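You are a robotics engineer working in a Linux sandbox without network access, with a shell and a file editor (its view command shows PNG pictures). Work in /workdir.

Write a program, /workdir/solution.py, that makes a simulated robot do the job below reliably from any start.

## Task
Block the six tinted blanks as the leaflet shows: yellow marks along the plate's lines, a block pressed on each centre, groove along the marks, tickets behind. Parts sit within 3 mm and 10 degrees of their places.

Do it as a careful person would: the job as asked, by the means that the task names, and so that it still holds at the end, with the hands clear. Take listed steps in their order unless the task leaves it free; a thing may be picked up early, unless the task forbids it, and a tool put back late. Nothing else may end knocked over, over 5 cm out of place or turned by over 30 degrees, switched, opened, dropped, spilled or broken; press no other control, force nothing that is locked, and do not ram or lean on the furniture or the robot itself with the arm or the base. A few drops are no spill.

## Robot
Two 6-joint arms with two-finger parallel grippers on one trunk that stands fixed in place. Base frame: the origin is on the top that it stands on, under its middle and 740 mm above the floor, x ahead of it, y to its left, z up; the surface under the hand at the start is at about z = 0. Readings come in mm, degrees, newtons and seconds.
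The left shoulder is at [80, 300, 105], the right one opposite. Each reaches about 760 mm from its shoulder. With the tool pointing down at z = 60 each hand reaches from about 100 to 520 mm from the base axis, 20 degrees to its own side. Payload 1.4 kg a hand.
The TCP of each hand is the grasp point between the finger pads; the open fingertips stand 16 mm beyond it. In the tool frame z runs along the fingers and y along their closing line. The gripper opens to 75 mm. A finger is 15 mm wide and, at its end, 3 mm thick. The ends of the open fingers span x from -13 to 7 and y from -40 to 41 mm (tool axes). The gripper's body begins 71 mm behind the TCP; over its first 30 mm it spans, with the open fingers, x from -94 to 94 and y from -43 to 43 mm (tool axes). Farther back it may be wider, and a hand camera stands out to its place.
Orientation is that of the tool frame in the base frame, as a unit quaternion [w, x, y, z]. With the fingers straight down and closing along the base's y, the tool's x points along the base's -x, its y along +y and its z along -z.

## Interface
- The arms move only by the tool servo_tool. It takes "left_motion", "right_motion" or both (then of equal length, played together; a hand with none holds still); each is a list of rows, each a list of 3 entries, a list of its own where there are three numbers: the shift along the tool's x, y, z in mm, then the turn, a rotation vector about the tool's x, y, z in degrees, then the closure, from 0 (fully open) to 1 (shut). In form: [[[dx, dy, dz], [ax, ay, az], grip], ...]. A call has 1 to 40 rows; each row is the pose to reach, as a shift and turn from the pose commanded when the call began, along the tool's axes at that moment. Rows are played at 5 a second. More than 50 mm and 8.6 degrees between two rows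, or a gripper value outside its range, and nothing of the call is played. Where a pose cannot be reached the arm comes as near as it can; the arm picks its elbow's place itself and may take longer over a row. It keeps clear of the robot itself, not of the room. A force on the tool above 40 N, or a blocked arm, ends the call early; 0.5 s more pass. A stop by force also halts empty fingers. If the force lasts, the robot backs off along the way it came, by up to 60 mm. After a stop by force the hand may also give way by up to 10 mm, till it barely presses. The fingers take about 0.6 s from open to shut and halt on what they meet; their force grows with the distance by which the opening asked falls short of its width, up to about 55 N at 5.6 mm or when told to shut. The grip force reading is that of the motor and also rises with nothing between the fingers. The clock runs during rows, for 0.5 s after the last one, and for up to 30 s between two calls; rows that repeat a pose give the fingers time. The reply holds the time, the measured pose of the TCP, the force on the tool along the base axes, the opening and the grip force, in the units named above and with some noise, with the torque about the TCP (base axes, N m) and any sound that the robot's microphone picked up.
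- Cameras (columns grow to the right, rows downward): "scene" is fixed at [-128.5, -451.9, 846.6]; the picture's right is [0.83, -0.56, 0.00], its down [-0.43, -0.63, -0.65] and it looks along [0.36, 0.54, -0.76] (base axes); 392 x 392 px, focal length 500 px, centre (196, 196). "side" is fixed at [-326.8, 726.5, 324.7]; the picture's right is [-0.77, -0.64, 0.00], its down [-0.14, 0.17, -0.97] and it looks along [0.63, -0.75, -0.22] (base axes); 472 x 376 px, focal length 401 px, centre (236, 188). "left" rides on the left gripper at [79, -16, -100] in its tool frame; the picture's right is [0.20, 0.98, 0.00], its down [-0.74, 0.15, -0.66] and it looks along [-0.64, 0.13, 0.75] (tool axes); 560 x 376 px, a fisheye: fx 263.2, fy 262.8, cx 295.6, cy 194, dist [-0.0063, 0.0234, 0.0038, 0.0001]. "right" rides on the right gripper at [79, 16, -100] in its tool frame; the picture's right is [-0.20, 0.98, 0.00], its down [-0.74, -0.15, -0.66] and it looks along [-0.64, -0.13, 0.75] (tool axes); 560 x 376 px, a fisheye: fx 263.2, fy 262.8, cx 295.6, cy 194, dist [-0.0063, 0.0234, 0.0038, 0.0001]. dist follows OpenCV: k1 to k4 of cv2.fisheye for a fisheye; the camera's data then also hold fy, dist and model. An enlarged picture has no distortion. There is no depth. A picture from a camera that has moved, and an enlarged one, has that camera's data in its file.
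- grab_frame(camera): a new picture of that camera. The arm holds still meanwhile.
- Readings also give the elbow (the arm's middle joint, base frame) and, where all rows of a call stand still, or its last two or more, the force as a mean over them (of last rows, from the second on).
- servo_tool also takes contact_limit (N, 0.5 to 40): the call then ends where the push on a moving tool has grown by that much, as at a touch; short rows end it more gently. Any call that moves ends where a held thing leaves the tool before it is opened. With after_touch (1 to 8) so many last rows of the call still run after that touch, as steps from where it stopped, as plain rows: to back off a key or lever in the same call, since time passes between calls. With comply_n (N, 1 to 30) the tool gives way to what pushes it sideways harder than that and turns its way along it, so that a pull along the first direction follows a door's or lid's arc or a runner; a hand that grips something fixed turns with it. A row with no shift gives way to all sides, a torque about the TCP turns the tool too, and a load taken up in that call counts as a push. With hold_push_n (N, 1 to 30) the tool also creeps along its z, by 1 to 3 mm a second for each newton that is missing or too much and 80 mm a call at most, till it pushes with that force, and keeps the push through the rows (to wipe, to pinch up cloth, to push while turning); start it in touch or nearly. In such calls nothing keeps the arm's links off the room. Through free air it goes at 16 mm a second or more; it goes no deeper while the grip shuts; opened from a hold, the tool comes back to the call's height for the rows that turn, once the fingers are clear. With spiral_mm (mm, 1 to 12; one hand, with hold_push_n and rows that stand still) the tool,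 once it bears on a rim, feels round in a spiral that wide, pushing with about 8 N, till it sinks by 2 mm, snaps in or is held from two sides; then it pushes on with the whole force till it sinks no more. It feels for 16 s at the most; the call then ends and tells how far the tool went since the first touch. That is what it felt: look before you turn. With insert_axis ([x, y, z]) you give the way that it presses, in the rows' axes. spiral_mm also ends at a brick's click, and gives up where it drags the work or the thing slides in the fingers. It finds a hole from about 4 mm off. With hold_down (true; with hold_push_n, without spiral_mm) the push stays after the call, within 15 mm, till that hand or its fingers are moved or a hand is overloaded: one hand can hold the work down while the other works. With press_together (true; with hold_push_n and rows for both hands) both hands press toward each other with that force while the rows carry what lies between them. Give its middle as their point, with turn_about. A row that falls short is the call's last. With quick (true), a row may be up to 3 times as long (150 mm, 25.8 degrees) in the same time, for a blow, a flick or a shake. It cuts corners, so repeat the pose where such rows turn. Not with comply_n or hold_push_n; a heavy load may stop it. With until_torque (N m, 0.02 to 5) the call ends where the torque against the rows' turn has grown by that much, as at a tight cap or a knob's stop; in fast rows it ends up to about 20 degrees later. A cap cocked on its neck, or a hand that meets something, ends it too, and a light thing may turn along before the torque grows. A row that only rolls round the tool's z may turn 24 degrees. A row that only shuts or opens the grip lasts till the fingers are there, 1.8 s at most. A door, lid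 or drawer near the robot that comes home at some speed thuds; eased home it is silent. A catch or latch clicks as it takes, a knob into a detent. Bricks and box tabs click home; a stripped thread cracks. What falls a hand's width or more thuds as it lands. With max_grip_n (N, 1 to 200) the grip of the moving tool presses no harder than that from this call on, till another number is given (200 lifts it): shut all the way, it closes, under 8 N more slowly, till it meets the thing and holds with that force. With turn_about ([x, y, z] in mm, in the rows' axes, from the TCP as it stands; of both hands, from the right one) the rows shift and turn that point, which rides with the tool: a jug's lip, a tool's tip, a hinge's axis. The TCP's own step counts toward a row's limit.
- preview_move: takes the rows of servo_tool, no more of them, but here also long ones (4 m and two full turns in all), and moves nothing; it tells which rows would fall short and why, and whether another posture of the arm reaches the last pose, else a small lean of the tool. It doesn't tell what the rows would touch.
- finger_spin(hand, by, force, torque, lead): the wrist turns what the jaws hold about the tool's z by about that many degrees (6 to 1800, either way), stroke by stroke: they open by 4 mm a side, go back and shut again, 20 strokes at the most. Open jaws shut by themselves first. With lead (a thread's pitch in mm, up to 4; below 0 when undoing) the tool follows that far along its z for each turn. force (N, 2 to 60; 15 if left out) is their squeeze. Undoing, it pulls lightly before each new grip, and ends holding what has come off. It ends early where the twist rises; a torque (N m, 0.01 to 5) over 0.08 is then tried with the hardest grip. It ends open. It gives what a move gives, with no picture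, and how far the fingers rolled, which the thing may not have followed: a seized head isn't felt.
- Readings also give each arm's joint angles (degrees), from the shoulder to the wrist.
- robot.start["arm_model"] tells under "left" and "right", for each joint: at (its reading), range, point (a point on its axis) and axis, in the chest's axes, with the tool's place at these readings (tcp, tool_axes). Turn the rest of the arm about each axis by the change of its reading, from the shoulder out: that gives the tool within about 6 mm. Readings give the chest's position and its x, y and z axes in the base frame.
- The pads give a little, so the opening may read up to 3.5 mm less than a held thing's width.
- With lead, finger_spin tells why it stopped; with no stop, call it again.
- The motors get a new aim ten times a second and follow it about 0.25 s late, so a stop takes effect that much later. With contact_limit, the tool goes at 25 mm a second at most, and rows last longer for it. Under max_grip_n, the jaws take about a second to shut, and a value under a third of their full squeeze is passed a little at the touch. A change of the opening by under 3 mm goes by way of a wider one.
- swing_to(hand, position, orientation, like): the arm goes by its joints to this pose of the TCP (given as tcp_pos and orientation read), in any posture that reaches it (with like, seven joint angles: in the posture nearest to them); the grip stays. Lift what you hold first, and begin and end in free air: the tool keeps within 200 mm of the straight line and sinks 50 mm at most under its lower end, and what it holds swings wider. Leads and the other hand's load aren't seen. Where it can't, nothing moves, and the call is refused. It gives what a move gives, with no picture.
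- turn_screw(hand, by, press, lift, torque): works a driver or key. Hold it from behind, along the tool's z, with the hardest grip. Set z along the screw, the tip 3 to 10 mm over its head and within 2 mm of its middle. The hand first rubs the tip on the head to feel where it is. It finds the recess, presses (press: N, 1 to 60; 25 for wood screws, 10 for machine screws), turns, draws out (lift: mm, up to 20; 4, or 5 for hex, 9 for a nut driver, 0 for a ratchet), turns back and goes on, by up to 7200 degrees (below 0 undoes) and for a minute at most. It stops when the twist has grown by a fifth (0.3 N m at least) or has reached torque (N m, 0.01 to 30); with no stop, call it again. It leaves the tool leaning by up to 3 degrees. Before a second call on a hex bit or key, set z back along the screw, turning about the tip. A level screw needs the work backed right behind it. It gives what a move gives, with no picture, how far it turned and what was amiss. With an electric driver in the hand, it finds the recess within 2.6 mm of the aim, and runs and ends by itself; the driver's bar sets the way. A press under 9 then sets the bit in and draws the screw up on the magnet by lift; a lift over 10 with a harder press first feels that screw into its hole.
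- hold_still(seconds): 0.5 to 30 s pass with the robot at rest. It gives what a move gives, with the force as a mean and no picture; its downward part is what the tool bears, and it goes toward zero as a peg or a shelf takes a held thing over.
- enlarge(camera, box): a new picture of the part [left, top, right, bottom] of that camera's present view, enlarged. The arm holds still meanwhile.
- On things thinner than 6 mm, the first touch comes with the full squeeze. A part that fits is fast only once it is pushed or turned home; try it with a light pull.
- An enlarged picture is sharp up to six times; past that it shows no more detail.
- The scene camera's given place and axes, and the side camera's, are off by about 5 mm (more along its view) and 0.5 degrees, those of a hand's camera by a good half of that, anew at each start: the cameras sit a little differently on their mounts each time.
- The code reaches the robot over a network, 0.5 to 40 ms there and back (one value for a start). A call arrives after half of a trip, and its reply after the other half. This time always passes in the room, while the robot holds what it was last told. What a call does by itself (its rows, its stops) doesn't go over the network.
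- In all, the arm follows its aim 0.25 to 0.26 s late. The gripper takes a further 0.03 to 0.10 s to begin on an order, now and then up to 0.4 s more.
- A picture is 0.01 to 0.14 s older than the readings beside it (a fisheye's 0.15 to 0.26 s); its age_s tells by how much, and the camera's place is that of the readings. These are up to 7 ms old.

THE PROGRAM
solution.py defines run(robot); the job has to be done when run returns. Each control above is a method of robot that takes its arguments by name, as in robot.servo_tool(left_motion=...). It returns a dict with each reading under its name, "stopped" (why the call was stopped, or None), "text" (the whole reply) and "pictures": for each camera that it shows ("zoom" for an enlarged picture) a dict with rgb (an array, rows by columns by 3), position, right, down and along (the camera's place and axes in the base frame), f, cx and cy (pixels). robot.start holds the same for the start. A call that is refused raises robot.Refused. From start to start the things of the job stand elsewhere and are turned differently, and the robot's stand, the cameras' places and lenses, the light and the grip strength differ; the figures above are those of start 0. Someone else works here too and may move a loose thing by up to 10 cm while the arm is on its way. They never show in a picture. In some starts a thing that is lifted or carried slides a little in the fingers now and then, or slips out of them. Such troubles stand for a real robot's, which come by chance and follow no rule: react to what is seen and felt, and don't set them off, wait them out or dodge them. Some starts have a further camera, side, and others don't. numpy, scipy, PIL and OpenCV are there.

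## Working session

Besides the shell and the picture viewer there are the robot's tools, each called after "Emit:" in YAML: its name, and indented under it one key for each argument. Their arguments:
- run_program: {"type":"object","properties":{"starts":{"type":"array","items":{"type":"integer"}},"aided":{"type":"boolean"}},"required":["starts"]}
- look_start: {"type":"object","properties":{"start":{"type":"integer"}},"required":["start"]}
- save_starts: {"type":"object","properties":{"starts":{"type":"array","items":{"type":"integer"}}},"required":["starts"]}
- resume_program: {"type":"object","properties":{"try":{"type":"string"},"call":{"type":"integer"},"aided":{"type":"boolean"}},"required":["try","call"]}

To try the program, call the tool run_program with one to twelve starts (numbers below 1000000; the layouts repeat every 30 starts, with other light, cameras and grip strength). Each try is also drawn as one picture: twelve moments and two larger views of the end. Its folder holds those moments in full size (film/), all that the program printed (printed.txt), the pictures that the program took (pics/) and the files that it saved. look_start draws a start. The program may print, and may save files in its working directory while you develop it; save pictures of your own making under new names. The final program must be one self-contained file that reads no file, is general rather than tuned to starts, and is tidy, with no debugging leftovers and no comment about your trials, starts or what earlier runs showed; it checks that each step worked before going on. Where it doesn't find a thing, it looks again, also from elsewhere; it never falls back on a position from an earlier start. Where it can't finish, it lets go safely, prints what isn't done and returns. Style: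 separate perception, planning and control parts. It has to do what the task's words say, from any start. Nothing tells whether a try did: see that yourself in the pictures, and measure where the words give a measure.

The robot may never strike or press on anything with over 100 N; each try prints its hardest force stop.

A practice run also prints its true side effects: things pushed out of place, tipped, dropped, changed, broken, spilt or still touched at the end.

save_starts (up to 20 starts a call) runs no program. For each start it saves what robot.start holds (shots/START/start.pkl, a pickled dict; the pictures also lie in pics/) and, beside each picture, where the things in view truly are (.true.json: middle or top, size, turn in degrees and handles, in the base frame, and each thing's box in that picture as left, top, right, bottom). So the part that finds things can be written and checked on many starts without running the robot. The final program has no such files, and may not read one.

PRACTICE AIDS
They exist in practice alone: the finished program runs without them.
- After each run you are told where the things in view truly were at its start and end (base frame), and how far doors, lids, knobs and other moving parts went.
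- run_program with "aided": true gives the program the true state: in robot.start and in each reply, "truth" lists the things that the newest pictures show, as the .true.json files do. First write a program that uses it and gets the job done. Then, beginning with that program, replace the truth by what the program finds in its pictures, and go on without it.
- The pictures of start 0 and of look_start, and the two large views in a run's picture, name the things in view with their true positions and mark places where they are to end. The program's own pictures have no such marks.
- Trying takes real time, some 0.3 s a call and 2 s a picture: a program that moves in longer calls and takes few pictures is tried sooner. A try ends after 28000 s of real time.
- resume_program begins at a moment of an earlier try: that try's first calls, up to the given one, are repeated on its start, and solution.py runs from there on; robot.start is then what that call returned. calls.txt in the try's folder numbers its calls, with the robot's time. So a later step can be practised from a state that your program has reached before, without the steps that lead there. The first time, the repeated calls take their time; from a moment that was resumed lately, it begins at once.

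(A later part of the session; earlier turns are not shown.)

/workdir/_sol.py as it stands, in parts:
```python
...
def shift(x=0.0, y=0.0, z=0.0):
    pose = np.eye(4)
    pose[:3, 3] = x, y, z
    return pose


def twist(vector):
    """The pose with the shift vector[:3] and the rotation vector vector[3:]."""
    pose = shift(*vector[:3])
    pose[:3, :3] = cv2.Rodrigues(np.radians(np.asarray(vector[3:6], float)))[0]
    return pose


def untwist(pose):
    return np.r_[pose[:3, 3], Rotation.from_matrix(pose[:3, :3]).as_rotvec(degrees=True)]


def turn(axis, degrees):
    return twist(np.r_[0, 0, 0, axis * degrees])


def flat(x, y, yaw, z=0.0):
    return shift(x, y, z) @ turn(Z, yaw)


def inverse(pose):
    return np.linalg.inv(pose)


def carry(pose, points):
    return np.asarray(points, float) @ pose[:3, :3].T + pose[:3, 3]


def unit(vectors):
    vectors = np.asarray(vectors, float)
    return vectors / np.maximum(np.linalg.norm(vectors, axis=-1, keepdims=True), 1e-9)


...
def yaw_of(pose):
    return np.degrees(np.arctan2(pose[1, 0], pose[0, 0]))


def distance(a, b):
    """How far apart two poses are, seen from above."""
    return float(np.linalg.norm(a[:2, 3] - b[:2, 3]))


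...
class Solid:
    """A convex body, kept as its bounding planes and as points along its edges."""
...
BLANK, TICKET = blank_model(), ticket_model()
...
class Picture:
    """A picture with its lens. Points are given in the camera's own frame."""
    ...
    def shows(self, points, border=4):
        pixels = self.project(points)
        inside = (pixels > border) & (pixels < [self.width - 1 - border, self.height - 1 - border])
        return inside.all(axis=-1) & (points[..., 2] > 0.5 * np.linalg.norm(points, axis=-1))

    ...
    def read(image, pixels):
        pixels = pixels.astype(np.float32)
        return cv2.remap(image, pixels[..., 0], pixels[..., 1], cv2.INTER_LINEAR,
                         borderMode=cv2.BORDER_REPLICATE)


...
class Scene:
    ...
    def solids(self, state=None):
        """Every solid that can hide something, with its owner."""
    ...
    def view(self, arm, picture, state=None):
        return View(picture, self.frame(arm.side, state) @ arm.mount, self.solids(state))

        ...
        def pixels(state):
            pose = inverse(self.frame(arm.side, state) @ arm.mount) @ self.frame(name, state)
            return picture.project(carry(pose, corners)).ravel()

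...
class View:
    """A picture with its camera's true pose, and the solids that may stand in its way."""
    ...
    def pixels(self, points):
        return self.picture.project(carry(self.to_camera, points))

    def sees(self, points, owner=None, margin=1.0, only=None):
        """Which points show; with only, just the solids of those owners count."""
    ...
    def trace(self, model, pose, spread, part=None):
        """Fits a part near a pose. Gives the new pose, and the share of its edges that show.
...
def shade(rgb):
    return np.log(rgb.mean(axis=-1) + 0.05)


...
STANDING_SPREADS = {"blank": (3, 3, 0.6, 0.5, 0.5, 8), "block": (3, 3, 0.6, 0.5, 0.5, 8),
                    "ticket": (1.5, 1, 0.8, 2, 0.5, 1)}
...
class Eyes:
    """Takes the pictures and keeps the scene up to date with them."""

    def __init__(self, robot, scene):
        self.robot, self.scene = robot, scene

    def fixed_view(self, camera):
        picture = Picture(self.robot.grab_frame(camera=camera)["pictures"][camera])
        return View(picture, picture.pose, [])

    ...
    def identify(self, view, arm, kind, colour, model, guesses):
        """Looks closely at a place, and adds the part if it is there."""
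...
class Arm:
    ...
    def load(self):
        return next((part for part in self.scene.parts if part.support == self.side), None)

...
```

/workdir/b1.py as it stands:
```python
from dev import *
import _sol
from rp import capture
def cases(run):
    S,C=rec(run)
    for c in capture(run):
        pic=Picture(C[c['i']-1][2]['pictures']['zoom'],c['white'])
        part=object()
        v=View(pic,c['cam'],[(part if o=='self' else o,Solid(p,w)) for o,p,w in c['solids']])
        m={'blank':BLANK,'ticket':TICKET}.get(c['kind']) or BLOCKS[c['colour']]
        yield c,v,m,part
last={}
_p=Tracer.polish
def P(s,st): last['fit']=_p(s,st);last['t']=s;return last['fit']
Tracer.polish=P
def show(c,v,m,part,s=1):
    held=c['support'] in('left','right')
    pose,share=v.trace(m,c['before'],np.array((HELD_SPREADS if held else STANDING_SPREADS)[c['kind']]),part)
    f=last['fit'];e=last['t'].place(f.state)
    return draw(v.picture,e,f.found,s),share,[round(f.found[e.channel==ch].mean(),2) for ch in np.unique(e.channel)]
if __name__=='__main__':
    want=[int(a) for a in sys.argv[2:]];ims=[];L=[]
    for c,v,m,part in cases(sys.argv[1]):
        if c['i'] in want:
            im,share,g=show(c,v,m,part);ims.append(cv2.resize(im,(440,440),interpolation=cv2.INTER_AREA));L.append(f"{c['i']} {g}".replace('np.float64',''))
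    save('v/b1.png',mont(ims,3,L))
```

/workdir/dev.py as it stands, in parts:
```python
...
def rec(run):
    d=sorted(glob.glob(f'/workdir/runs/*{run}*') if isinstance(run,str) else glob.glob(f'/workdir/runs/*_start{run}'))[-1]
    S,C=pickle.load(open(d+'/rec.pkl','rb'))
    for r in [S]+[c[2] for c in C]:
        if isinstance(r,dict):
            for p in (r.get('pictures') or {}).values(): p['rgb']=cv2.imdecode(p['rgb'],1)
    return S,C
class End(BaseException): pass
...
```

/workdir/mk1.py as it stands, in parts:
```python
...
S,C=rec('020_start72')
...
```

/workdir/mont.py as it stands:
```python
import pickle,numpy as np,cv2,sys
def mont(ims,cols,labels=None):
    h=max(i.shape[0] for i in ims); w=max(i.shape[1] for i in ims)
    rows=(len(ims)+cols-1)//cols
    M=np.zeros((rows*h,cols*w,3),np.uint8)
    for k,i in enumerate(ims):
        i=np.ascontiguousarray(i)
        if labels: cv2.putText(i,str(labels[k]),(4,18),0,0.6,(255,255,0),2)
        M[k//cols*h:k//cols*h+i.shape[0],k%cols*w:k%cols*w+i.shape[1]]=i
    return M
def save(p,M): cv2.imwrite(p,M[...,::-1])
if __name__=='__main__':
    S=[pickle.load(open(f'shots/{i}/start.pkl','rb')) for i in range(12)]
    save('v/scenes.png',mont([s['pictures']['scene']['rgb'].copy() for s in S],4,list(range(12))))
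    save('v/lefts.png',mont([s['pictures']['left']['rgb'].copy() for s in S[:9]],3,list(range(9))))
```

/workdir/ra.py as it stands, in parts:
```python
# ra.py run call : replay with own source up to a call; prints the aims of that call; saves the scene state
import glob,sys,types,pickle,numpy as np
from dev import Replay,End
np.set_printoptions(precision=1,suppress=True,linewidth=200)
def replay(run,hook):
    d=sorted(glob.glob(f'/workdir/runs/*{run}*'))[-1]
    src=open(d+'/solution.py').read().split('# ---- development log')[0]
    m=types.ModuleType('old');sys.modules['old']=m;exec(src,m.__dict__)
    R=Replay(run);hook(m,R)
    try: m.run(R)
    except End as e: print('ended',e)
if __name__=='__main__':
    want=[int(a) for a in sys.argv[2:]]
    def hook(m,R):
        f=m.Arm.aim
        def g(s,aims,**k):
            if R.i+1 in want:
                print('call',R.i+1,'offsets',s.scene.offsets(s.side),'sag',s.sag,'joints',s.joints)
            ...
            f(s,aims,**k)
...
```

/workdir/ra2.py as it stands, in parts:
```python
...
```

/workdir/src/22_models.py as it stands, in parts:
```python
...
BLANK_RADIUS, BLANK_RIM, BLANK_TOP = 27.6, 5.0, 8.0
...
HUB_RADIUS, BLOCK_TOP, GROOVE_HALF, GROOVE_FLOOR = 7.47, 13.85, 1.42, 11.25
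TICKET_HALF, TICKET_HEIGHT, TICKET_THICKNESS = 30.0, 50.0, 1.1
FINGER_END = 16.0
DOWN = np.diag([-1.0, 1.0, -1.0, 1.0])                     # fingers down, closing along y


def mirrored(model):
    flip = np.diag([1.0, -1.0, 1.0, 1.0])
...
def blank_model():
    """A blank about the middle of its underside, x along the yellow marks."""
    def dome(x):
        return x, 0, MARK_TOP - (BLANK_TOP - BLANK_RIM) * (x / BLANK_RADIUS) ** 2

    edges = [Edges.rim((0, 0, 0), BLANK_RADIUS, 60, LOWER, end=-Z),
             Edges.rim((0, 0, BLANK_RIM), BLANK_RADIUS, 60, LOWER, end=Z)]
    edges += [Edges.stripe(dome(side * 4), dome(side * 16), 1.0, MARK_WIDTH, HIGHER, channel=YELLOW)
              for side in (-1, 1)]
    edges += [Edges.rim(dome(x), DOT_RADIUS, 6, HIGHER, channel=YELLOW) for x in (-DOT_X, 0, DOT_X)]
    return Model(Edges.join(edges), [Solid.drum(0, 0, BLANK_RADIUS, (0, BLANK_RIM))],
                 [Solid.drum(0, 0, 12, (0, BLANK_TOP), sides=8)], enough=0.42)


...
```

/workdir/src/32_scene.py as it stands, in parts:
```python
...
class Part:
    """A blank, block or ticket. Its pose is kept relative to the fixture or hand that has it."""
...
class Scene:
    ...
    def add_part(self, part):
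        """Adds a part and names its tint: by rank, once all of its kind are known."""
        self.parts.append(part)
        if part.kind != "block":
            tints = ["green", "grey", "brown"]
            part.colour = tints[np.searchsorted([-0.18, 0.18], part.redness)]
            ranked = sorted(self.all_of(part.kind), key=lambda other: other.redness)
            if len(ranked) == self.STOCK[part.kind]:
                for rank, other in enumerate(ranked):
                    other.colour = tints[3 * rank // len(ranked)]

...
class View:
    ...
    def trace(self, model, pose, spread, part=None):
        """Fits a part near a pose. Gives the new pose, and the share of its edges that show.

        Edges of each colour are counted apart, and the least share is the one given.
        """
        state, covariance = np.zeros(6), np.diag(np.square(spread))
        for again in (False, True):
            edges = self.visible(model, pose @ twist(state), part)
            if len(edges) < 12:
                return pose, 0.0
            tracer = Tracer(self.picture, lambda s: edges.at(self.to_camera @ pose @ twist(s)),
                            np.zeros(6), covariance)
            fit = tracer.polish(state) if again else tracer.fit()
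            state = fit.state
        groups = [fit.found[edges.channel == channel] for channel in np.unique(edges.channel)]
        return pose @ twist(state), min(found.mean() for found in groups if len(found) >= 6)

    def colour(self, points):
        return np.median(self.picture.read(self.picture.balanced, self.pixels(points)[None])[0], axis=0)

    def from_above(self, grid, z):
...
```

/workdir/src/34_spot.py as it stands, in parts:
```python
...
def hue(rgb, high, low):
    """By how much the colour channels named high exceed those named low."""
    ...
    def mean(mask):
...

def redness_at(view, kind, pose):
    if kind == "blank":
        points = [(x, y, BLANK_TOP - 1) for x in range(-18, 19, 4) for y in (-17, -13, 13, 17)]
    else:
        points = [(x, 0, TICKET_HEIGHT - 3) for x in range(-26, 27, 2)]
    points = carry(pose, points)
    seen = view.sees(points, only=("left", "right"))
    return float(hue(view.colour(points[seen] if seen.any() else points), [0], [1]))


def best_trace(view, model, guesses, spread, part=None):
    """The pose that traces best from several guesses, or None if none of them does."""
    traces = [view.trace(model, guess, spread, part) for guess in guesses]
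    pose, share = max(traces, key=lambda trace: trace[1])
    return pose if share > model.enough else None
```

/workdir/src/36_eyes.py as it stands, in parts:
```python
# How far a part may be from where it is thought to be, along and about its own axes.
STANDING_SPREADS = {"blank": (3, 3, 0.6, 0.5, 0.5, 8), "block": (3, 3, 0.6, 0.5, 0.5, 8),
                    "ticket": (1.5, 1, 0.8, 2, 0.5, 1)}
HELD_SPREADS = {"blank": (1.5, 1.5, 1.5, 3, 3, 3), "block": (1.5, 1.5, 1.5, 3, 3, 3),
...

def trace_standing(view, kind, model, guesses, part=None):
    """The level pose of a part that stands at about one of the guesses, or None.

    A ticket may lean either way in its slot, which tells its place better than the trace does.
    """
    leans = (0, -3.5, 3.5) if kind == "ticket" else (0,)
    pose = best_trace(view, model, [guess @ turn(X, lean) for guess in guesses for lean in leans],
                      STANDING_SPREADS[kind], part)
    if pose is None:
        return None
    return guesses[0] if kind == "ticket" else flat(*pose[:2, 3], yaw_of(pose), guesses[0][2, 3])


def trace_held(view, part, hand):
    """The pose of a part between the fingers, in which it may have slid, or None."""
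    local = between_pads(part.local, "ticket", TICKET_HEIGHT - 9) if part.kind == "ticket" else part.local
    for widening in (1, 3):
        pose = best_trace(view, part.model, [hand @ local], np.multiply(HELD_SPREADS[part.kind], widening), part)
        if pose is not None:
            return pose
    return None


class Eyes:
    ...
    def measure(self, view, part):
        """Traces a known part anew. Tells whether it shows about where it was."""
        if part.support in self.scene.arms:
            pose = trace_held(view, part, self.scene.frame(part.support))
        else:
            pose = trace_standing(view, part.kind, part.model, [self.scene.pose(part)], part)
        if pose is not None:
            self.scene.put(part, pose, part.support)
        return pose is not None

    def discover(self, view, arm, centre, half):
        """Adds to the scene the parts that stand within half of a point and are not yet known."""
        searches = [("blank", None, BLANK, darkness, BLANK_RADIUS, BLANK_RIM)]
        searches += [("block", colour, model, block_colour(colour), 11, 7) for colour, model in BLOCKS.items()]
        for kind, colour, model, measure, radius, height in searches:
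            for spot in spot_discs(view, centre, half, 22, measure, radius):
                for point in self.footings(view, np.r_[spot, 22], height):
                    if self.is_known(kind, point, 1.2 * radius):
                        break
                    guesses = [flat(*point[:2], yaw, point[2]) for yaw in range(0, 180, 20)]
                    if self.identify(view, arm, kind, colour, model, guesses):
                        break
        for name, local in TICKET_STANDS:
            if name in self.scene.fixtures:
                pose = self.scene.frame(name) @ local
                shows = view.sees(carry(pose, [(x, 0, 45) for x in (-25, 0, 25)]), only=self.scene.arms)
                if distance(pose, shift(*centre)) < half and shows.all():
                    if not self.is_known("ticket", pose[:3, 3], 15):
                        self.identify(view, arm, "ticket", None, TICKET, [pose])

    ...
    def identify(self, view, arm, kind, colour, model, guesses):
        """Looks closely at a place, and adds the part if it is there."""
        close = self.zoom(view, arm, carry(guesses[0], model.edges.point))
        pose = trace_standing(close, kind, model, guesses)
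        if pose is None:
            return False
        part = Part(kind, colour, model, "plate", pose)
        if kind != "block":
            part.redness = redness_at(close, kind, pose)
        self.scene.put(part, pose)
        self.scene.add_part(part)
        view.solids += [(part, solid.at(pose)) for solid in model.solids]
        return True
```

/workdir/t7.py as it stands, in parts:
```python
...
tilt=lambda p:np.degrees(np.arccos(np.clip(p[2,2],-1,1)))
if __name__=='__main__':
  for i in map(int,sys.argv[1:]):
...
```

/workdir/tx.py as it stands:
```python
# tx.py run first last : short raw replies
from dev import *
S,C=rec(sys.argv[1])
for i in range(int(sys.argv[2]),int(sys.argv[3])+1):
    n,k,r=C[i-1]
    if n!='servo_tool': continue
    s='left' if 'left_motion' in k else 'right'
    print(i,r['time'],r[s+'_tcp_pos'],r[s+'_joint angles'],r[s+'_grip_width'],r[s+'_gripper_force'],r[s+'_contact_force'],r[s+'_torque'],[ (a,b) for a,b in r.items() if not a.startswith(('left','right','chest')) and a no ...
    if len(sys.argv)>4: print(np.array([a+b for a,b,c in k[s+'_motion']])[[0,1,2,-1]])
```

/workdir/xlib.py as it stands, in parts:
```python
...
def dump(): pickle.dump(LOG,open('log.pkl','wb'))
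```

```bash
cd /workdir; timeout 570 python3 ra2.py 020_start72 556 600 | sed 's/  */ /g; s/0\.\([0-9]\)/.\1/g' | cut -c1-130
```

```text
joints [ 33.55 44.15 51.38 74.42 76.83 -53.98] sag [-.08 -.21 -.08 .07 .06 -.07] fr [.16 .81 .55 .67 .54 .29]
556 6 aim [-1.2 -6.68 1.52 -9.45 -3.37 -.81] moved [-.86 -5.64 1.31 -9.01 -2.72 -.66] [ .9 -1.4 -.9] [ 6. -4. 2.]
559 3 aim [-.08 -.21 -.15 -.95 1.36 -.07] moved [ .01 -.02 .21 -.16 .49 .03] [ .6 1.2 -.9] [ 3. -2. 0.]
560 3 aim [-.09 -.2 -.36 -.97 -.98 -.07] moved [ .03 .03 .15 -.65 -.09 .03] [ 1.5 -1.6 -.6] [ 3. -2. 1.]
561 3 aim [-.12 -.23 -.52 1.7 .01 -.07] moved [ .02 .14 -.23 .7 -.12 -.05] [-2. .7 -.4] [-7. 3. -4.]
562 3 aim [-.14 -.37 -.28 -.94 1.08 -.07] moved [-.03 -.12 .17 -.25 .55 .01] [1.4 1.3 .2] [-5. 2. -2.]
563 3 aim [-.11 -.25 -.45 .12 -1.55 -.07] moved [-.06 -.11 .13 -.15 -.52 -.05] [-.4 -1. .4] [ 3. -2. 0.]
566 3 aim [-.08 -.21 -.15 1.35 1.05 -.07] moved [ .04 -.03 .02 .44 .33 -.07] [-1.2 1.6 -.2] [ 1. -0. 0.]
567 3 aim [-.11 -.19 -.17 -1.18 .01 1.23] moved [ .02 .16 -.24 -.47 .08 .49] [ 2.1 -1.5 .2] [-1. -0. -0.]
568 3 aim [-.13 -.35 .07 1.75 -.93 -.07] moved [ .05 -.15 .51 .33 -.07 .13] [-3.3 1.3 -1.6] [-4. 2. -2.]
569 3 aim [-.18 -.2 -.44 -1.36 .01 -.07] moved [-.11 .05 -.24 -.35 -.14 -.1 ] [ 2.4 -.9 1.1] [ 3. -2. 0.]
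570 3 aim [-.07 -.25 -.19 1.37 .01 -.07] moved [-.08 -.18 .36 -.07 .04 .15] [-.6 1.2 -.4] [-3. 1. -2.]
571 3 aim [ .01 -.07 -.56 .12 -1.19 -.07] moved [ 0. .12 -.05 -.01 -.35 -.04] [-.4 -1. -.6] [-0. -1. -0.]
572 3 aim [ 0. -.19 -.5 1.05 .94 -.07] moved [ .12 .12 .05 .17 .09 -.02] [-1.2 -.1 -1.3] [-2. 1. -2.]
573 3 aim [-.08 -1.6 -.15 .12 .01 -.07] moved [-.12 -.8 .53 -.43 -.06 -.02] [.5 .7 3.9] [ 4. -2. 1.]
574 3 aim [-.08 -.21 -.15 -.97 .01 -.07] moved [-.09 .05 .13 -.52 .03 -.05] [ 1.9 -.2 -.7] [ 1. -0. 0.]
577 3 aim [-.08 -.21 -.15 1.56 .93 -.07] moved [-.01 .06 0. .54 0. -.01] [-1.9 1.3 -.8] [ 1. -2. 0.]
578 3 aim [-.07 -.27 -.15 -1.13 1.09 -.07] moved [ .02 0. -.01 -.02 .12 .01] [ .2 .1 -0. ] [ 0. -0. 0.]
579 3 aim [-.09 -.28 -.15 -1.28 .01 -.07] moved [ .05 -.11 .24 -.39 .08 .07] [ .5 -.5 -.1] [ 5. -4. 3.]
582 3 aim [-.08 -.21 -.15 1.19 -.97 -.07] moved [ .04 .14 .08 .15 -.15 .01] [-1.3 -.1 -1.6] [-1. 1. -2.]
583 3 aim [-.12 -.36 -.23 -.87 .92 -.07] moved [-.07 -.05 -.02 -.03 -.04 -.06] [.5 .3 .5] [ 2. -1. 0.]
586 3 aim [-.08 -.21 -.15 -1.33 -1.28 -.07] moved [ .06 -.1 .22 -.9 -.27 -.04] [ 1.8 -2.7 .3] [ 1. -1. 1.]
587 3 aim [-.14 -.12 -.37 1.71 .95 -.07] moved [-0. .04 -.27 .62 .43 .05] [-.6 1.9 .6] [ 3. -2. 2.]
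588 3 aim [-.14 -.15 -.1 .12 -1.33 -.07] moved [-.07 -.11 .11 .05 -.24 -.04] [-.6 .2 .3] [-5. 1. -3.]
589 3 aim [-.07 -.04 -.21 -.96 -1.14 -.07] moved [-0. .06 .23 -.39 -.02 -.07] [ .6 -.4 -1.4] [ 2. -2. 1.]
590 3 aim [-.07 -.11 -.44 1.05 -1.31 -.07] moved [ .02 -.03 .11 -.11 -.5 -.07] [-.8 -1.4 -.1] [ 1. -1. 2.]
591 3 aim [-.09 -.07 -.55 1.1 1.39 -.07] moved [ .03 -.03 .38 -.33 .49 .04] [ .5 1.1 -1.6] [ 2. -2. 0.]
592 3 aim [-.08 -1.76 -.15 .12 .01 -.07] moved [ .01 -.65 .09 -.01 -.03 -.15] [ 0. -.1 4.7] [ 2. -2. -1.]
595 3 aim [-.08 -.21 -.15 1.42 .01 -.07] moved [-.08 .1 0. .65 -.1 -.09] [-2.1 1.8 -1.2] [-0. 2. -1.]
596 3 aim [ 0. -.31 -.16 -1.48 .01 -.07] moved [-.03 -.3 .52 -.81 .09 -.13] [ 1.6 -.3 .2] [ 0. 0. -0.]
597 3 aim [ .04 -.02 -.68 .12 -1.12 -.07] moved [ .04 .23 -.44 .3 -.48 -.15] [-.5 -1.7 .3] [0. 0. 1.]
598 3 aim [-.01 -.25 -.24 .12 1.43 -.07] moved [-0. -.07 .07 -.04 .22 -.02] [.3 .6 .2] [ 4. -3. 2.]
599 3 aim [-.01 -.17 -.31 .12 .99 -.07] moved [ .03 -.05 .15 -.13 .12 .02] [ 0. .1 -.3] [-2. 2. -2.]
600 3 aim [-.04 -.12 -.46 .12 .89 -.07] moved [ .07 .02 -.06 -.02 .26 .12] [.3 0. .1] [ 0. -1. -1.]
ended 
```

```bash
cd /workdir; cat > rp2.py <<'E'
# rp2.py run lastcall : captures every identify() of a run
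from ra import *
run,last=sys.argv[1],int(sys.argv[2]);out=[]
def hook(m,R):
    z=m.Eyes.zoom;keep={}
    def zz(s,*a): keep['v']=z(s,*a);keep['data']=R.C[R.i-1][2]['pictures']['zoom'];return keep['v']
    m.Eyes.zoom=zz
    f=m.Eyes.identify
    def g(s,view,arm,kind,colour,model,guesses):
        n=len(view.solids);r=f(s,view,arm,kind,colour,model,guesses);v=keep['v']
        if kind=='ticket': out.append(dict(run=run,i=R.i,data=keep['data'],white=v.picture.white,cam=v.pose,guesses=guesses,ok=r,solids=[(o if isinstance(o,str) else str(o),x.planes.astype('f4'),x.wire[:0]) for o,x in v.solids[:n]]))
        return r
    m.Eyes.identify=g
    a=m.Arm.aim
    def aa(s,*x,**k):
        if R.i>last: raise End()
        a(s,*x,**k)
    m.Arm.aim=aa
replay(run,hook)
pickle.dump(out,open(f'/workdir/v/id_{run}.pkl','wb'));print(run,len(out))
E
(for r in "63 30" "64 30" "65 30" "66 75" "73 30" "86 30" "88 30" "72 845"; do set -- $r; python3 rp2.py 020_start$1 $2; done) > /tmp/i1 2>&1 &
(python3 rp2.py 020_start74 1200; python3 rp2.py 020_start84 1000) > /tmp/i2 2>&1 &
sleep 480; grep -h 020 /tmp/i1 /tmp/i2
```

```text
020_start63 3
020_start64 3
020_start65 3
020_start66 6
020_start73 4
020_start86 3
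020_start72 18
020_start74 23
020_start84 5
```

```bash
cd /workdir; ls v/id_*; cat > c4.py <<'E'
from dev import *
def idcases():
    for f in sorted(glob.glob('/workdir/v/id_*.pkl')):
        for c in pickle.load(open(f,'rb')):
            yield c,View(Picture(c['data'],c['white']),c['cam'],[(o,Solid(p,w)) for o,p,w in c['solids']])
if __name__=='__main__':
    ims=[];L=[]
    for c,v in idcases():
        g=c['guesses'][0]
        pose,share=max((v.trace(TICKET,g@turn(X,l),STANDING_SPREADS['ticket']) for l in (0,-3.5,3.5)),key=lambda t:t[1])
        if share<.55: continue
        xs,zs=np.meshgrid(np.arange(-35,35,.5),np.arange(55,5,-.5))
        side=np.sign((inverse(pose)@np.r_[v.eye,1])[1])
        P=carry(pose,np.dstack([xs,0*xs+side*.55,zs]).reshape(-1,3)).reshape(*xs.shape,3)
        im=v.picture.read(v.picture.balanced,v.pixels(P))
        e=carry(inverse(pose),v.eye)-(0,0,30);ang=np.degrees(np.arcsin(e[1]/np.linalg.norm(e)))
        ims.append((255*np.clip(im*.85,0,1)).astype(np.uint8));L.append('')
        cv2.putText(ims[-1],f"{c['run'][-2:]}#{c['i']} {share:.2f} {ang:.0f}",(1,96),0,.36,(255,0,0),1)
    save('v/c4.png',mont(ims,9,L))
E
python3 c4.py
```

```text
v/id_020_start63.pkl
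v/id_020_start64.pkl
v/id_020_start65.pkl
v/id_020_start66.pkl
v/id_020_start72.pkl
v/id_020_start73.pkl
v/id_020_start74.pkl
v/id_020_start84.pkl
v/id_020_start86.pkl
```

View /workdir/v/c4.png

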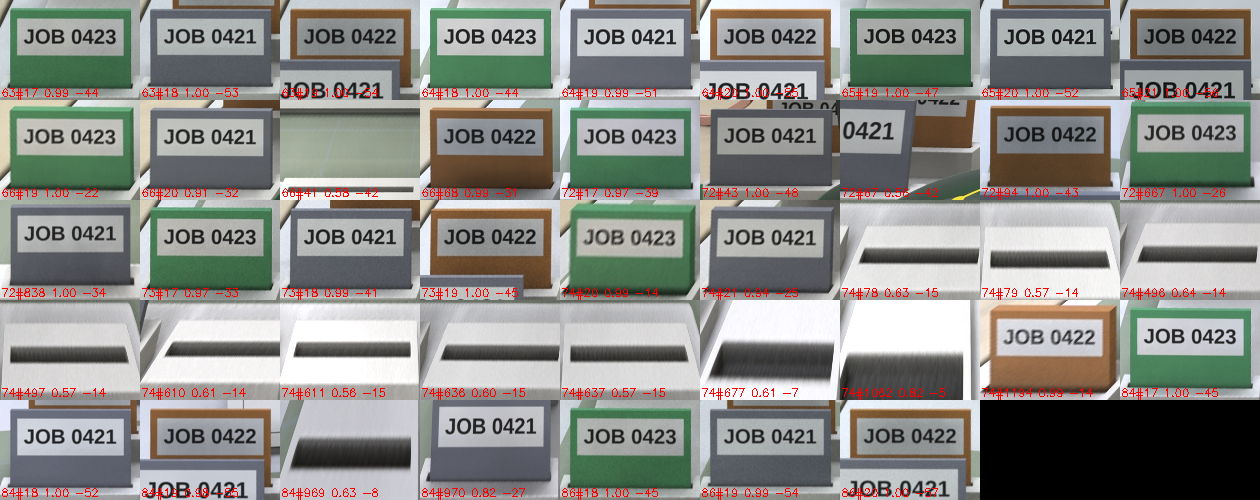

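```bash
cd /workdir; cat > c5.py <<'E'
from c4 import *
FRAME=[(x,0,z) for x in range(-24,25,4) for z in (48,24,20)]+[(x,0,z) for x in (-28.2,28.2) for z in range(28,47,3)]
LABEL=[(x,0,z) for x in range(-22,23,4) for z in (30,43)]
for c,v in idcases():
    g=c['guesses'][0]
    pose,share=max((v.trace(TICKET,g@turn(X,l),STANDING_SPREADS['ticket']) for l in (0,-3.5,3.5)),key=lambda t:t[1])
    if share<.5: continue
    e=carry(inverse(pose),v.eye)-(0,0,30);ang=np.degrees(np.arcsin(e[1]/np.linalg.norm(e)))
    face=pose@shift(y=np.sign(e[1])*.55)
    o=[]
    for pts in (FRAME,LABEL):
        P=carry(face,pts);P=P[v.sees(P)]
        o.append(v.picture.read(v.picture.balanced,v.pixels(P)[None])[0] if len(P) else np.ones((1,3)))
    fr,la=(np.median(x,axis=0) for x in o)
    print(c['run'][-2:],c['i'],f"{share:.2f} {ang:.0f} n{len(o[0])},{len(o[1])} red {hue(fr,[0],[1]):.2f} rel {hue(fr,[0],[1])-hue(la,[0],[1]):.2f} contrast {np.percentile(shade(o[1]),25)-np.percentile(shade(o[0]),75):.2f}",untwist(inverse(g)@pose).round(1))
E
python3 c5.py
```

```text
63 17 0.99 -44 n53,24 red -0.50 rel -0.48 contrast 0.56 [-0.3  0.6  0.8 -2.5  0.1  0.4]
63 18 1.00 -53 n53,24 red -0.04 rel -0.01 contrast 0.53 [-0.3  0.   0.3 -3.7 -0.   0.2]
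63 19 1.00 -54 n27,24 red 0.32 rel 0.34 contrast 0.45 [-0.2  0.6  0.7 -2.   0.   0.2]
64 18 1.00 -44 n53,24 red -0.49 rel -0.49 contrast 0.60 [-0.3  0.6  0.9 -2.6  0.1  0.4]
64 19 0.99 -51 n53,24 red -0.03 rel -0.01 contrast 0.55 [-0.2  1.2  1.2 -0.8  0.   0.2]
64 20 1.00 -55 n27,24 red 0.33 rel 0.35 contrast 0.44 [-0.2  0.6  0.7 -2.   0.   0.1]
65 19 1.00 -47 n53,24 red -0.50 rel -0.48 contrast 0.59 [-0.2 -0.1  0.5 -3.9  0.   0.2]
65 20 1.00 -52 n53,24 red -0.05 rel -0.01 contrast 0.57 [-0.3  1.2  1.3 -0.8  0.   0.1]
65 21 1.00 -56 n27,24 red 0.31 rel 0.34 contrast 0.46 [-0.2  0.6  0.8 -2.2 -0.   0.1]
66 19 1.00 -22 n53,24 red -0.44 rel -0.45 contrast 0.58 [-0.8 -0.   0.4 -3.3  0.   0.4]
66 20 0.91 -32 n53,24 red -0.03 rel -0.01 contrast 0.54 [-0.7  0.4  0.6 -2.6  0.   0.4]
66 41 0.58 -42 n53,24 red -0.06 rel 0.00 contrast -0.10 [-0.1  0.5  0.3 -1.6 -0.   0.1]
66 60 0.54 -38 n53,24 red -0.06 rel -0.00 contrast -0.18 [-0.2  0.4  0.2 -4.7  0.  -0. ]
66 68 0.99 -31 n53,24 red 0.29 rel 0.32 contrast 0.51 [-0.7  0.1  0.5 -3.1  0.1  0.4]
72 17 0.97 -39 n53,24 red -0.49 rel -0.49 contrast 0.62 [-0.1  0.4  0.8 -2.5  0.1  0.2]
72 34 0.54 -47 n53,24 red -0.05 rel -0.00 contrast -0.10 [-0.2 -0.1 -0.1  3.8 -0.4  1.1]
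72 43 1.00 -48 n53,24 red -0.03 rel -0.02 contrast 0.56 [-0.3  0.4  1.  -2.   0.1  0.2]
72 67 0.56 -42 n35,17 red 0.03 rel -0.21 contrast -0.63 [-0.1 -0.2 -0.4  3.7  0.1 -0.2]
72 68 0.50 -48 n53,24 red 0.01 rel 0.07 contrast -0.02 [-1.6 -0.7 -0.5  5.9  0.   0.1]
72 94 1.00 -43 n53,24 red 0.29 rel 0.33 contrast 0.51 [ 0.4  0.1  0.9 -1.7  0.2 -0.3]
72 667 1.00 -26 n53,24 red -0.46 rel -0.46 contrast 0.56 [-1.   0.3  0.4  0.8  0.1 -0. ]
72 838 1.00 -34 n53,24 red -0.01 rel -0.01 contrast 0.51 [-0.8  0.3 -0.4  0.1 -0.1 -0.2]
73 17 0.97 -33 n53,24 red -0.47 rel -0.47 contrast 0.58 [-0.5  0.6  0.6 -3.   0.1  0.5]
73 18 0.99 -41 n53,24 red -0.03 rel -0.03 contrast 0.52 [-0.5  0.4  0.4 -2.4  0.1  0.3]
73 19 1.00 -45 n53,24 red 0.31 rel 0.32 contrast 0.46 [-0.3  0.3  0.3 -1.9  0.1  0.2]
74 20 0.99 -14 n53,24 red -0.42 rel -0.43 contrast 0.60 [-0.9 -0.1  0.3 -2.5  0.1  0.1]
74 21 0.94 -25 n53,24 red -0.02 rel -0.01 contrast 0.56 [-0.6  0.7  0.5 -1.5  0.1  0.1]
74 78 0.63 -15 n53,24 red 0.00 rel -0.00 contrast -0.73 [-1.1 -1.8 -0.3  5.6 -0.  -0. ]
74 79 0.57 -14 n53,24 red 0.00 rel 0.00 contrast -0.18 [-0.3 -0.9 -0.3  6.8  0.  -0. ]
74 496 0.64 -14 n53,24 red -0.00 rel -0.01 contrast -0.83 [-0.4 -1.5 -0.4  8.3  0.   0. ]
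74 497 0.57 -14 n53,24 red 0.00 rel -0.00 contrast -0.82 [-0.3 -1.4 -0.4  8.5 -0.  -0.1]
74 610 0.61 -14 n53,24 red 0.01 rel 0.01 contrast -1.15 [ 0.2 -1.6 -0.6  9.1  0.  -0. ]
74 611 0.56 -15 n53,24 red 0.01 rel -0.00 contrast -1.12 [ 1.  -1.6 -0.6  9.3  0.1 -0. ]
74 636 0.60 -15 n53,24 red -0.00 rel 0.00 contrast -0.93 [-1.4 -1.6 -0.3  7.9 -0.   0. ]
74 637 0.57 -15 n53,24 red 0.00 rel 0.00 contrast -0.87 [-0.3 -1.3 -0.4  8.3 -0.  -0. ]
74 677 0.61 -7 n53,24 red 0.01 rel 0.01 contrast -1.10 [ 1.2 -0.9 -0.1 -0.4  0.1  0.1]
74 1062 0.82 -5 n53,24 red -0.00 rel -0.00 contrast -0.05 [ 4.9  0.3  0.  -0.6  0.1 -0. ]
74 1194 0.99 -14 n53,24 red 0.30 rel 0.31 contrast 0.53 [-0.8  0.2  0.4 -2.7  0.   0.1]
84 17 1.00 -45 n53,24 red -0.49 rel -0.48 contrast 0.61 [-0.3  0.6  0.8 -2.6 -0.   0.6]
84 18 1.00 -52 n53,24 red -0.03 rel -0.01 contrast 0.53 [-0.4  0.6  0.8 -2.4 -0.   0.2]
84 19 0.98 -55 n27,24 red 0.33 rel 0.34 contrast 0.46 [-0.3  0.6  0.8 -2.1 -0.   0.1]
84 969 0.63 -8 n53,24 red -0.00 rel -0.01 contrast -1.23 [ 1.2 -0.2 -0.1  5.8  0.   0. ]
84 970 0.82 -27 n53,24 red -0.02 rel 0.00 contrast -0.13 [ 1.1  0.  -0.2  3.8  0.1 -0. ]
86 18 1.00 -45 n53,24 red -0.52 rel -0.51 contrast 0.59 [-0.2  0.5  0.8 -2.5  0.   0.3]
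86 19 0.99 -54 n53,24 red -0.05 rel -0.01 contrast 0.55 [-0.2 -0.   0.3 -3.8  0.   0.2]
86 20 1.00 -57 n27,24 red 0.31 rel 0.33 contrast 0.47 [-0.2  0.   0.3 -3.7 -0.   0.1]
```

```bash
cd /workdir; grep -B7 -A3 "setback #360" runs/020_start86/log.txt | cut -c1-130; python3 tx.py 020_start86 357 362; grep -h "id #.* blank" runs/020_*/log.txt | grep -v NO | awk '{print $(NF-1)}' | sort -n | tr '\n' ' '; (python3 rp.py 020_start84 >/dev/null) & ls runs/020_start88; wait; python3 b1.py 020_start84 196 209 $(grep -E "blank 0\.[34]" runs/020_start84/log.txt | awk '{print substr($1,2)}' | grep -v -e 196 -e 209| head -1)
```

```text
    nudge 6x [-1.0 0.6 -0.7] -> [0.4 0.9 -0.7]
   #352 al 0.93 block 0.81 hand[-0.1 -0.6 -4.0 0.2 -0.0 -1.4]
    nudge 0x [0.2 0.5 -0.8] -> [0.2 0.5 -0.8]
   #355 al 0.93 block 0.83 hand[-0.0 -1.0 -2.9 0.5 0.1 -1.3]
    nudge 0x [0.5 0.7 -0.8] -> [0.5 0.7 -0.8]
   #358 al 0.95 block 0.80 hand[-0.1 -0.7 -3.3 0.5 0.1 -1.2]
    nudge 0x [0.4 0.6 -0.7] -> [0.4 0.6 -0.7]
!! setback #360 the fingers missed the blue block
STOCK #362 ['block'] [240 -174]
  id #366 blank [63 -225 0] NO 0.00
  id #367 blank [297 -327 0] NO 0.07
359 367.6 [236.2, -180.8, 32.4] [62.7, 55.8, 0.0, 45.2, 76.4, 82.9, 99.6] 27.6 0.1 [2.0, -4.2, -0.2] [0.01, -0.01, -0.03] []
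360 368.8 [236.4, -181.3, 31.3] [62.7, 55.9, 0.0, 45.3, 76.1, 82.9, 99.6] 20.4 50.2 [-1.2, 1.7, 0.9] [-0.01, -0.03, 0.01] []
361 369.9 [236.5, -181.4, 31.2] [62.7, 55.9, 0.0, 45.4, 76.1, 82.9, 99.6] 27.6 0.0 [-1.2, 0.8, -0.2] [0.0, 0.01, 0.0] []
362 371.2 [236.6, -181.3, 55.4] [62.7, 56.6, 0.0, 38.5, 82.1, 83.0, 99.5] 27.6 0.1 [-1.7, 3.7, -1.0] [-0.05, -0.01, -0.02] []
-0.51 -0.51 -0.48 -0.47 -0.46 -0.45 -0.44 -0.44 -0.44 -0.44 -0.43 -0.43 -0.42 -0.42 -0.42 -0.41 -0.38 -0.34 -0.30 -0.28 -0.22 -0.21 -0.17 -0.05 -0.05 -0.04 -0.04 -0.03 -0.03 -0.03 -0.02 -0.02 -0.02 -0.02 -0.02 -0.02 -0.02 -0.02 -0.01 -0.01 -0.01 -0.00 0.00 0.01 0.14 0.17 0.20 0.21 0.30 0.34 0.36 0.36 0.36 0.37 0.39 0.39 0.39 0.39 0.40 0.40 0.40 0.41 0.44 0.45 calls.txt
film
film.png
log.txt
pics
printed.txt
rec.pkl
solution.py
```

View /workdir/v/b1.png

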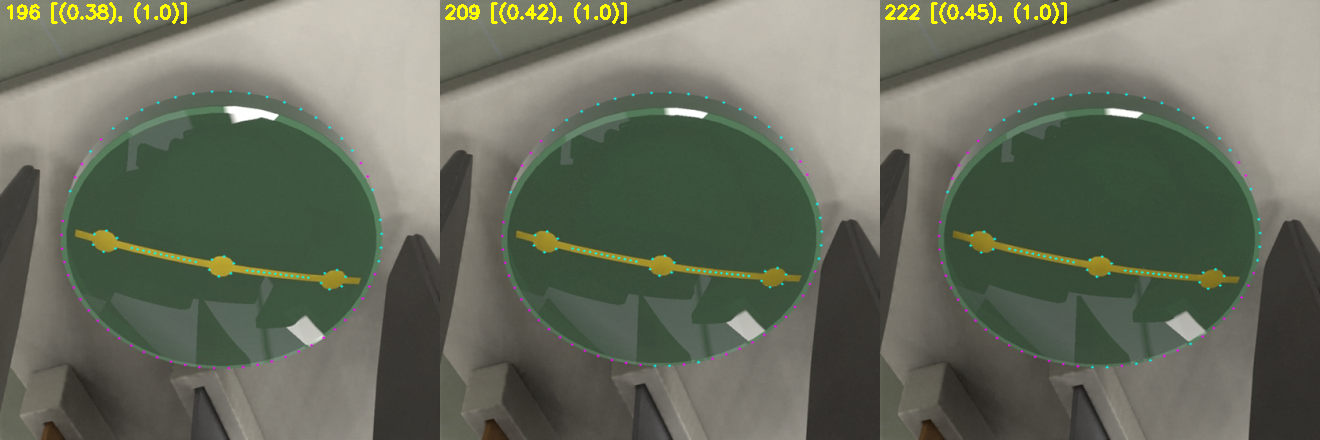

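```bash
cd /workdir; cp -r src src_020; python3 - <<'E'
import re
def sub(f,a,b):
    s=open('src/'+f).read();assert s.count(a)==1,(f,a,s.count(a));open('src/'+f,'w').write(s.replace(a,b))
sub('22_models.py',"sides=8)], enough=0.42)","sides=8)])")
sub('22_models.py',"TICKET_HALF, TICKET_HEIGHT, TICKET_THICKNESS = 30.0, 50.0, 1.1\n",
"""TICKET_HALF, TICKET_HEIGHT, TICKET_THICKNESS = 30.0, 50.0, 1.1
TICKET_TINT = [(x, 0, z) for x in range(-24, 25, 4) for z in (20, 24, 48)] + [
    (x, 0, z) for x in (-28.2, 28.2) for z in range(28, 47, 3)]          # points on its tinted card
TICKET_LABEL = [(x, 0, z) for x in range(-22, 23, 4) for z in (30, 43)]  # and on its pale label
BLANK_TINT = [(x, y, BLANK_TOP - 1) for x in range(-18, 19, 4) for y in (-17, -13, 13, 17)]
""")
sub('32_scene.py',"np.searchsorted([-0.18, 0.18], part.redness)","np.searchsorted([-0.14, 0.11], part.redness)")
sub('32_scene.py',"Edges of each colour are counted apart, and the least share is the one given.","Edges of each colour are counted apart, and their shares' geometric mean is given.")
sub('32_scene.py',"""        return pose @ twist(state), min(found.mean() for found in groups if len(found) >= 6)

    def colour(self, points):
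        return np.median(self.picture.read(self.picture.balanced, self.pixels(points)[None])[0], axis=0)
""","""        shares = [found.mean() for found in groups if len(found) >= 6]
        return pose @ twist(state), np.prod(shares) ** (1 / len(shares))

    def colours(self, points, owner=None):
        \"\"\"The colours at those of the points that show, darkest first.\"\"\"
        colours = self.picture.read(self.picture.balanced, self.pixels(points)[None])[0]
        colours = colours[self.sees(points, owner)]
        return colours[np.argsort(colours.sum(axis=1))]
""")
s=open('src/34_spot.py').read()
a=s.index("def redness_at(");b=s.index("def best_trace(")
s=s[:a]+'''def redness_at(view, points, owner=None):
    """How red a tint is, by the darker half of the points, which is free of glare; or None."""
    colours = view.colours(points, owner)
    if len(colours) < 10:
        return None
    return float(hue(np.median(colours[:len(colours) // 2], axis=0), [0], [1]))


'''+s[b:]
open('src/34_spot.py','w').write(s)

s=open('src/36_eyes.py').read()
a=s.index("def trace_standing(");b=s.index("def trace_held(")
s=s[:a]+'''def shows_face(view, pose):
    """Whether a ticket at a pose is seen far enough from edge-on to be read."""
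    return abs(unit(carry(inverse(pose), view.eye) - 30 * Z)[1]) > 0.17


def trace_ticket(view, stand, part=None):
    """The upright pose and the redness of a ticket that leans in a slot, or None.

    Seen edge-on, it is taken to stand as it did. Else its label has to show, paler than its card.
    """
    pose = best_trace(view, TICKET, [stand @ turn(X, lean) for lean in (0, -3.5, 3.5)],
                      STANDING_SPREADS["ticket"], part)
    if pose is None:
        return None
    if not shows_face(view, pose):
        return stand, None
    others = View(view.picture, view.pose, [pair for pair in view.solids if pair[0] is not part])
    card, label = (others.colours(carry(pose, points)) for points in (TICKET_TINT, TICKET_LABEL))
    if min(len(card), len(label)) < 10:
        return stand, None
    if shade(label[len(label) // 4]) - shade(card[3 * len(card) // 4]) < 0.2:
        return None
    rise = (inverse(stand) @ pose)[2, 3]
    return stand @ shift(z=rise * (abs(rise) > 2.5)), redness_at(others, carry(pose, TICKET_TINT))


def trace_standing(view, kind, model, guesses, part=None):
    """The level pose and the redness of a part that stands at about one of the guesses, or None."""
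    if kind == "ticket":
        return trace_ticket(view, guesses[0], part)
    pose = best_trace(view, model, guesses, STANDING_SPREADS[kind], part)
    if pose is None:
        return None
    level = flat(*pose[:2, 3], yaw_of(pose), guesses[0][2, 3])
    return level, redness_at(view, carry(level, BLANK_TINT)) if kind == "blank" else 0.0


'''+s[b:]
open('src/36_eyes.py','w').write(s)
sub('36_eyes.py','''"block": (3, 3, 0.6, 0.5, 0.5, 8),
                    "ticket": (1.5, 1, 0.8, 2, 0.5, 1)}''','''"block": (3, 3, 0.6, 3, 3, 8),
                    "ticket": (1.5, 1, 2.5, 2, 0.5, 1)}''')
sub('36_eyes.py','''            pose = trace_standing(view, part.kind, part.model, [self.scene.pose(part)], part)
''','''            pose, _ = trace_standing(view, part.kind, part.model, [self.scene.pose(part)], part)
''')
sub('36_eyes.py','''        pose = trace_standing(close, kind, model, guesses)
        if pose is None:
            return False
        part = Part(kind, colour, model, "plate", pose)
        if kind != "block":
            part.redness = redness_at(close, kind, pose)
''','''        pose, redness = trace_standing(close, kind, model, guesses)
        if redness is None:
            return False
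        part = Part(kind, colour, model, "plate", pose, redness)
''')
s=open('src/36_eyes.py').read()
a=s.index("def trace_ticket(");b=s.index("def trace_held(")
s=s[:a]+s[a:b].replace("return None\n","return None, None\n").replace("leans in a slot, or None.","leans in a slot; None if unknown.").replace('"""The level pose and the redness of a part that stands at about one of the guesses, or None."""','"""The level pose and the redness of a part at about one of the guesses; None if unknown."""')+s[b:]
s=s.replace("""                if distance(pose, shift(*centre)) < half and shows.all():""","""                if distance(pose, shift(*centre)) < half and shows.all() and shows_face(view, pose):""")
open('src/36_eyes.py','w').write(s)
sub('32_scene.py','''    def colours(self, points, owner=None):''','''    def colours(self, points):''')
sub('32_scene.py','''colours[self.sees(points, owner)]''','''colours[self.sees(points)]''')
sub('34_spot.py','''def redness_at(view, points, owner=None):''','''def redness_at(view, points):''')
sub('34_spot.py','''view.colours(points, owner)''','''view.colours(points)''')
E
grep -n "def sees" -A9 src/32_scene.py; ls runs/020_start72/pics | sed -n '1,8p;100,104p'; python3 - <<'E'
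import sys;sys.argv=['x']
from dev import *
from PIL import Image
S,C=rec('020_start64')
import os
f=sorted(x for x in os.listdir('runs/020_start64/pics') if x.endswith('png'));print(len(f),f[:8],f[-2:])
P=[(i+1,k,p) for i,c in enumerate(C) if isinstance(c[2],dict) for k,p in (c[2].get('pictures') or {}).items()];print(len(P),[(i,k) for i,k,p in P[:8]+P[-2:]])
im=np.array(Image.open('runs/020_start64/pics/'+f[-1]));print(im.shape,P[-1][2]['rgb'].shape,np.abs(im.astype(int)-P[-1][2]['rgb']).max())
E
```

```text
162:    def sees(self, points, owner=None, margin=1.0, only=None):
163-        """Which points show; with only, just the solids of those owners count."""
164-        seen = self.picture.shows(carry(self.to_camera, points))
165-        for other, solid in self.solids:
166-            if only is None or other in only:
167-                grown = -0.4 if other is owner else margin
168-                seen[seen] = ~solid.hides(self.eye, points[seen], grown)
169-        return seen
170-
171-    def visible(self, model, pose, owner, margin=1.0):
000_left.json
000_left.png
000_right.json
000_right.png
000_scene.json
000_scene.png
000_side.json
000_side.png
062_zoom.png
063_zoom.json
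063_zoom.png
064_zoom.json
064_zoom.png
306 ['000_left.png', '000_right.png', '000_scene.png', '000_side.png', '001_scene.png', '005_left.png', '006_zoom.png', '008_left.png'] ['645_left.png', '646_zoom.png']
302 [(1, 'scene'), (4, 'left'), (5, 'zoom'), (7, 'left'), (8, 'left'), (9, 'zoom'), (10, 'zoom'), (11, 'zoom'), (599, 'left'), (600, 'zoom')]
(560, 560, 3) (560, 560, 3) 0
```

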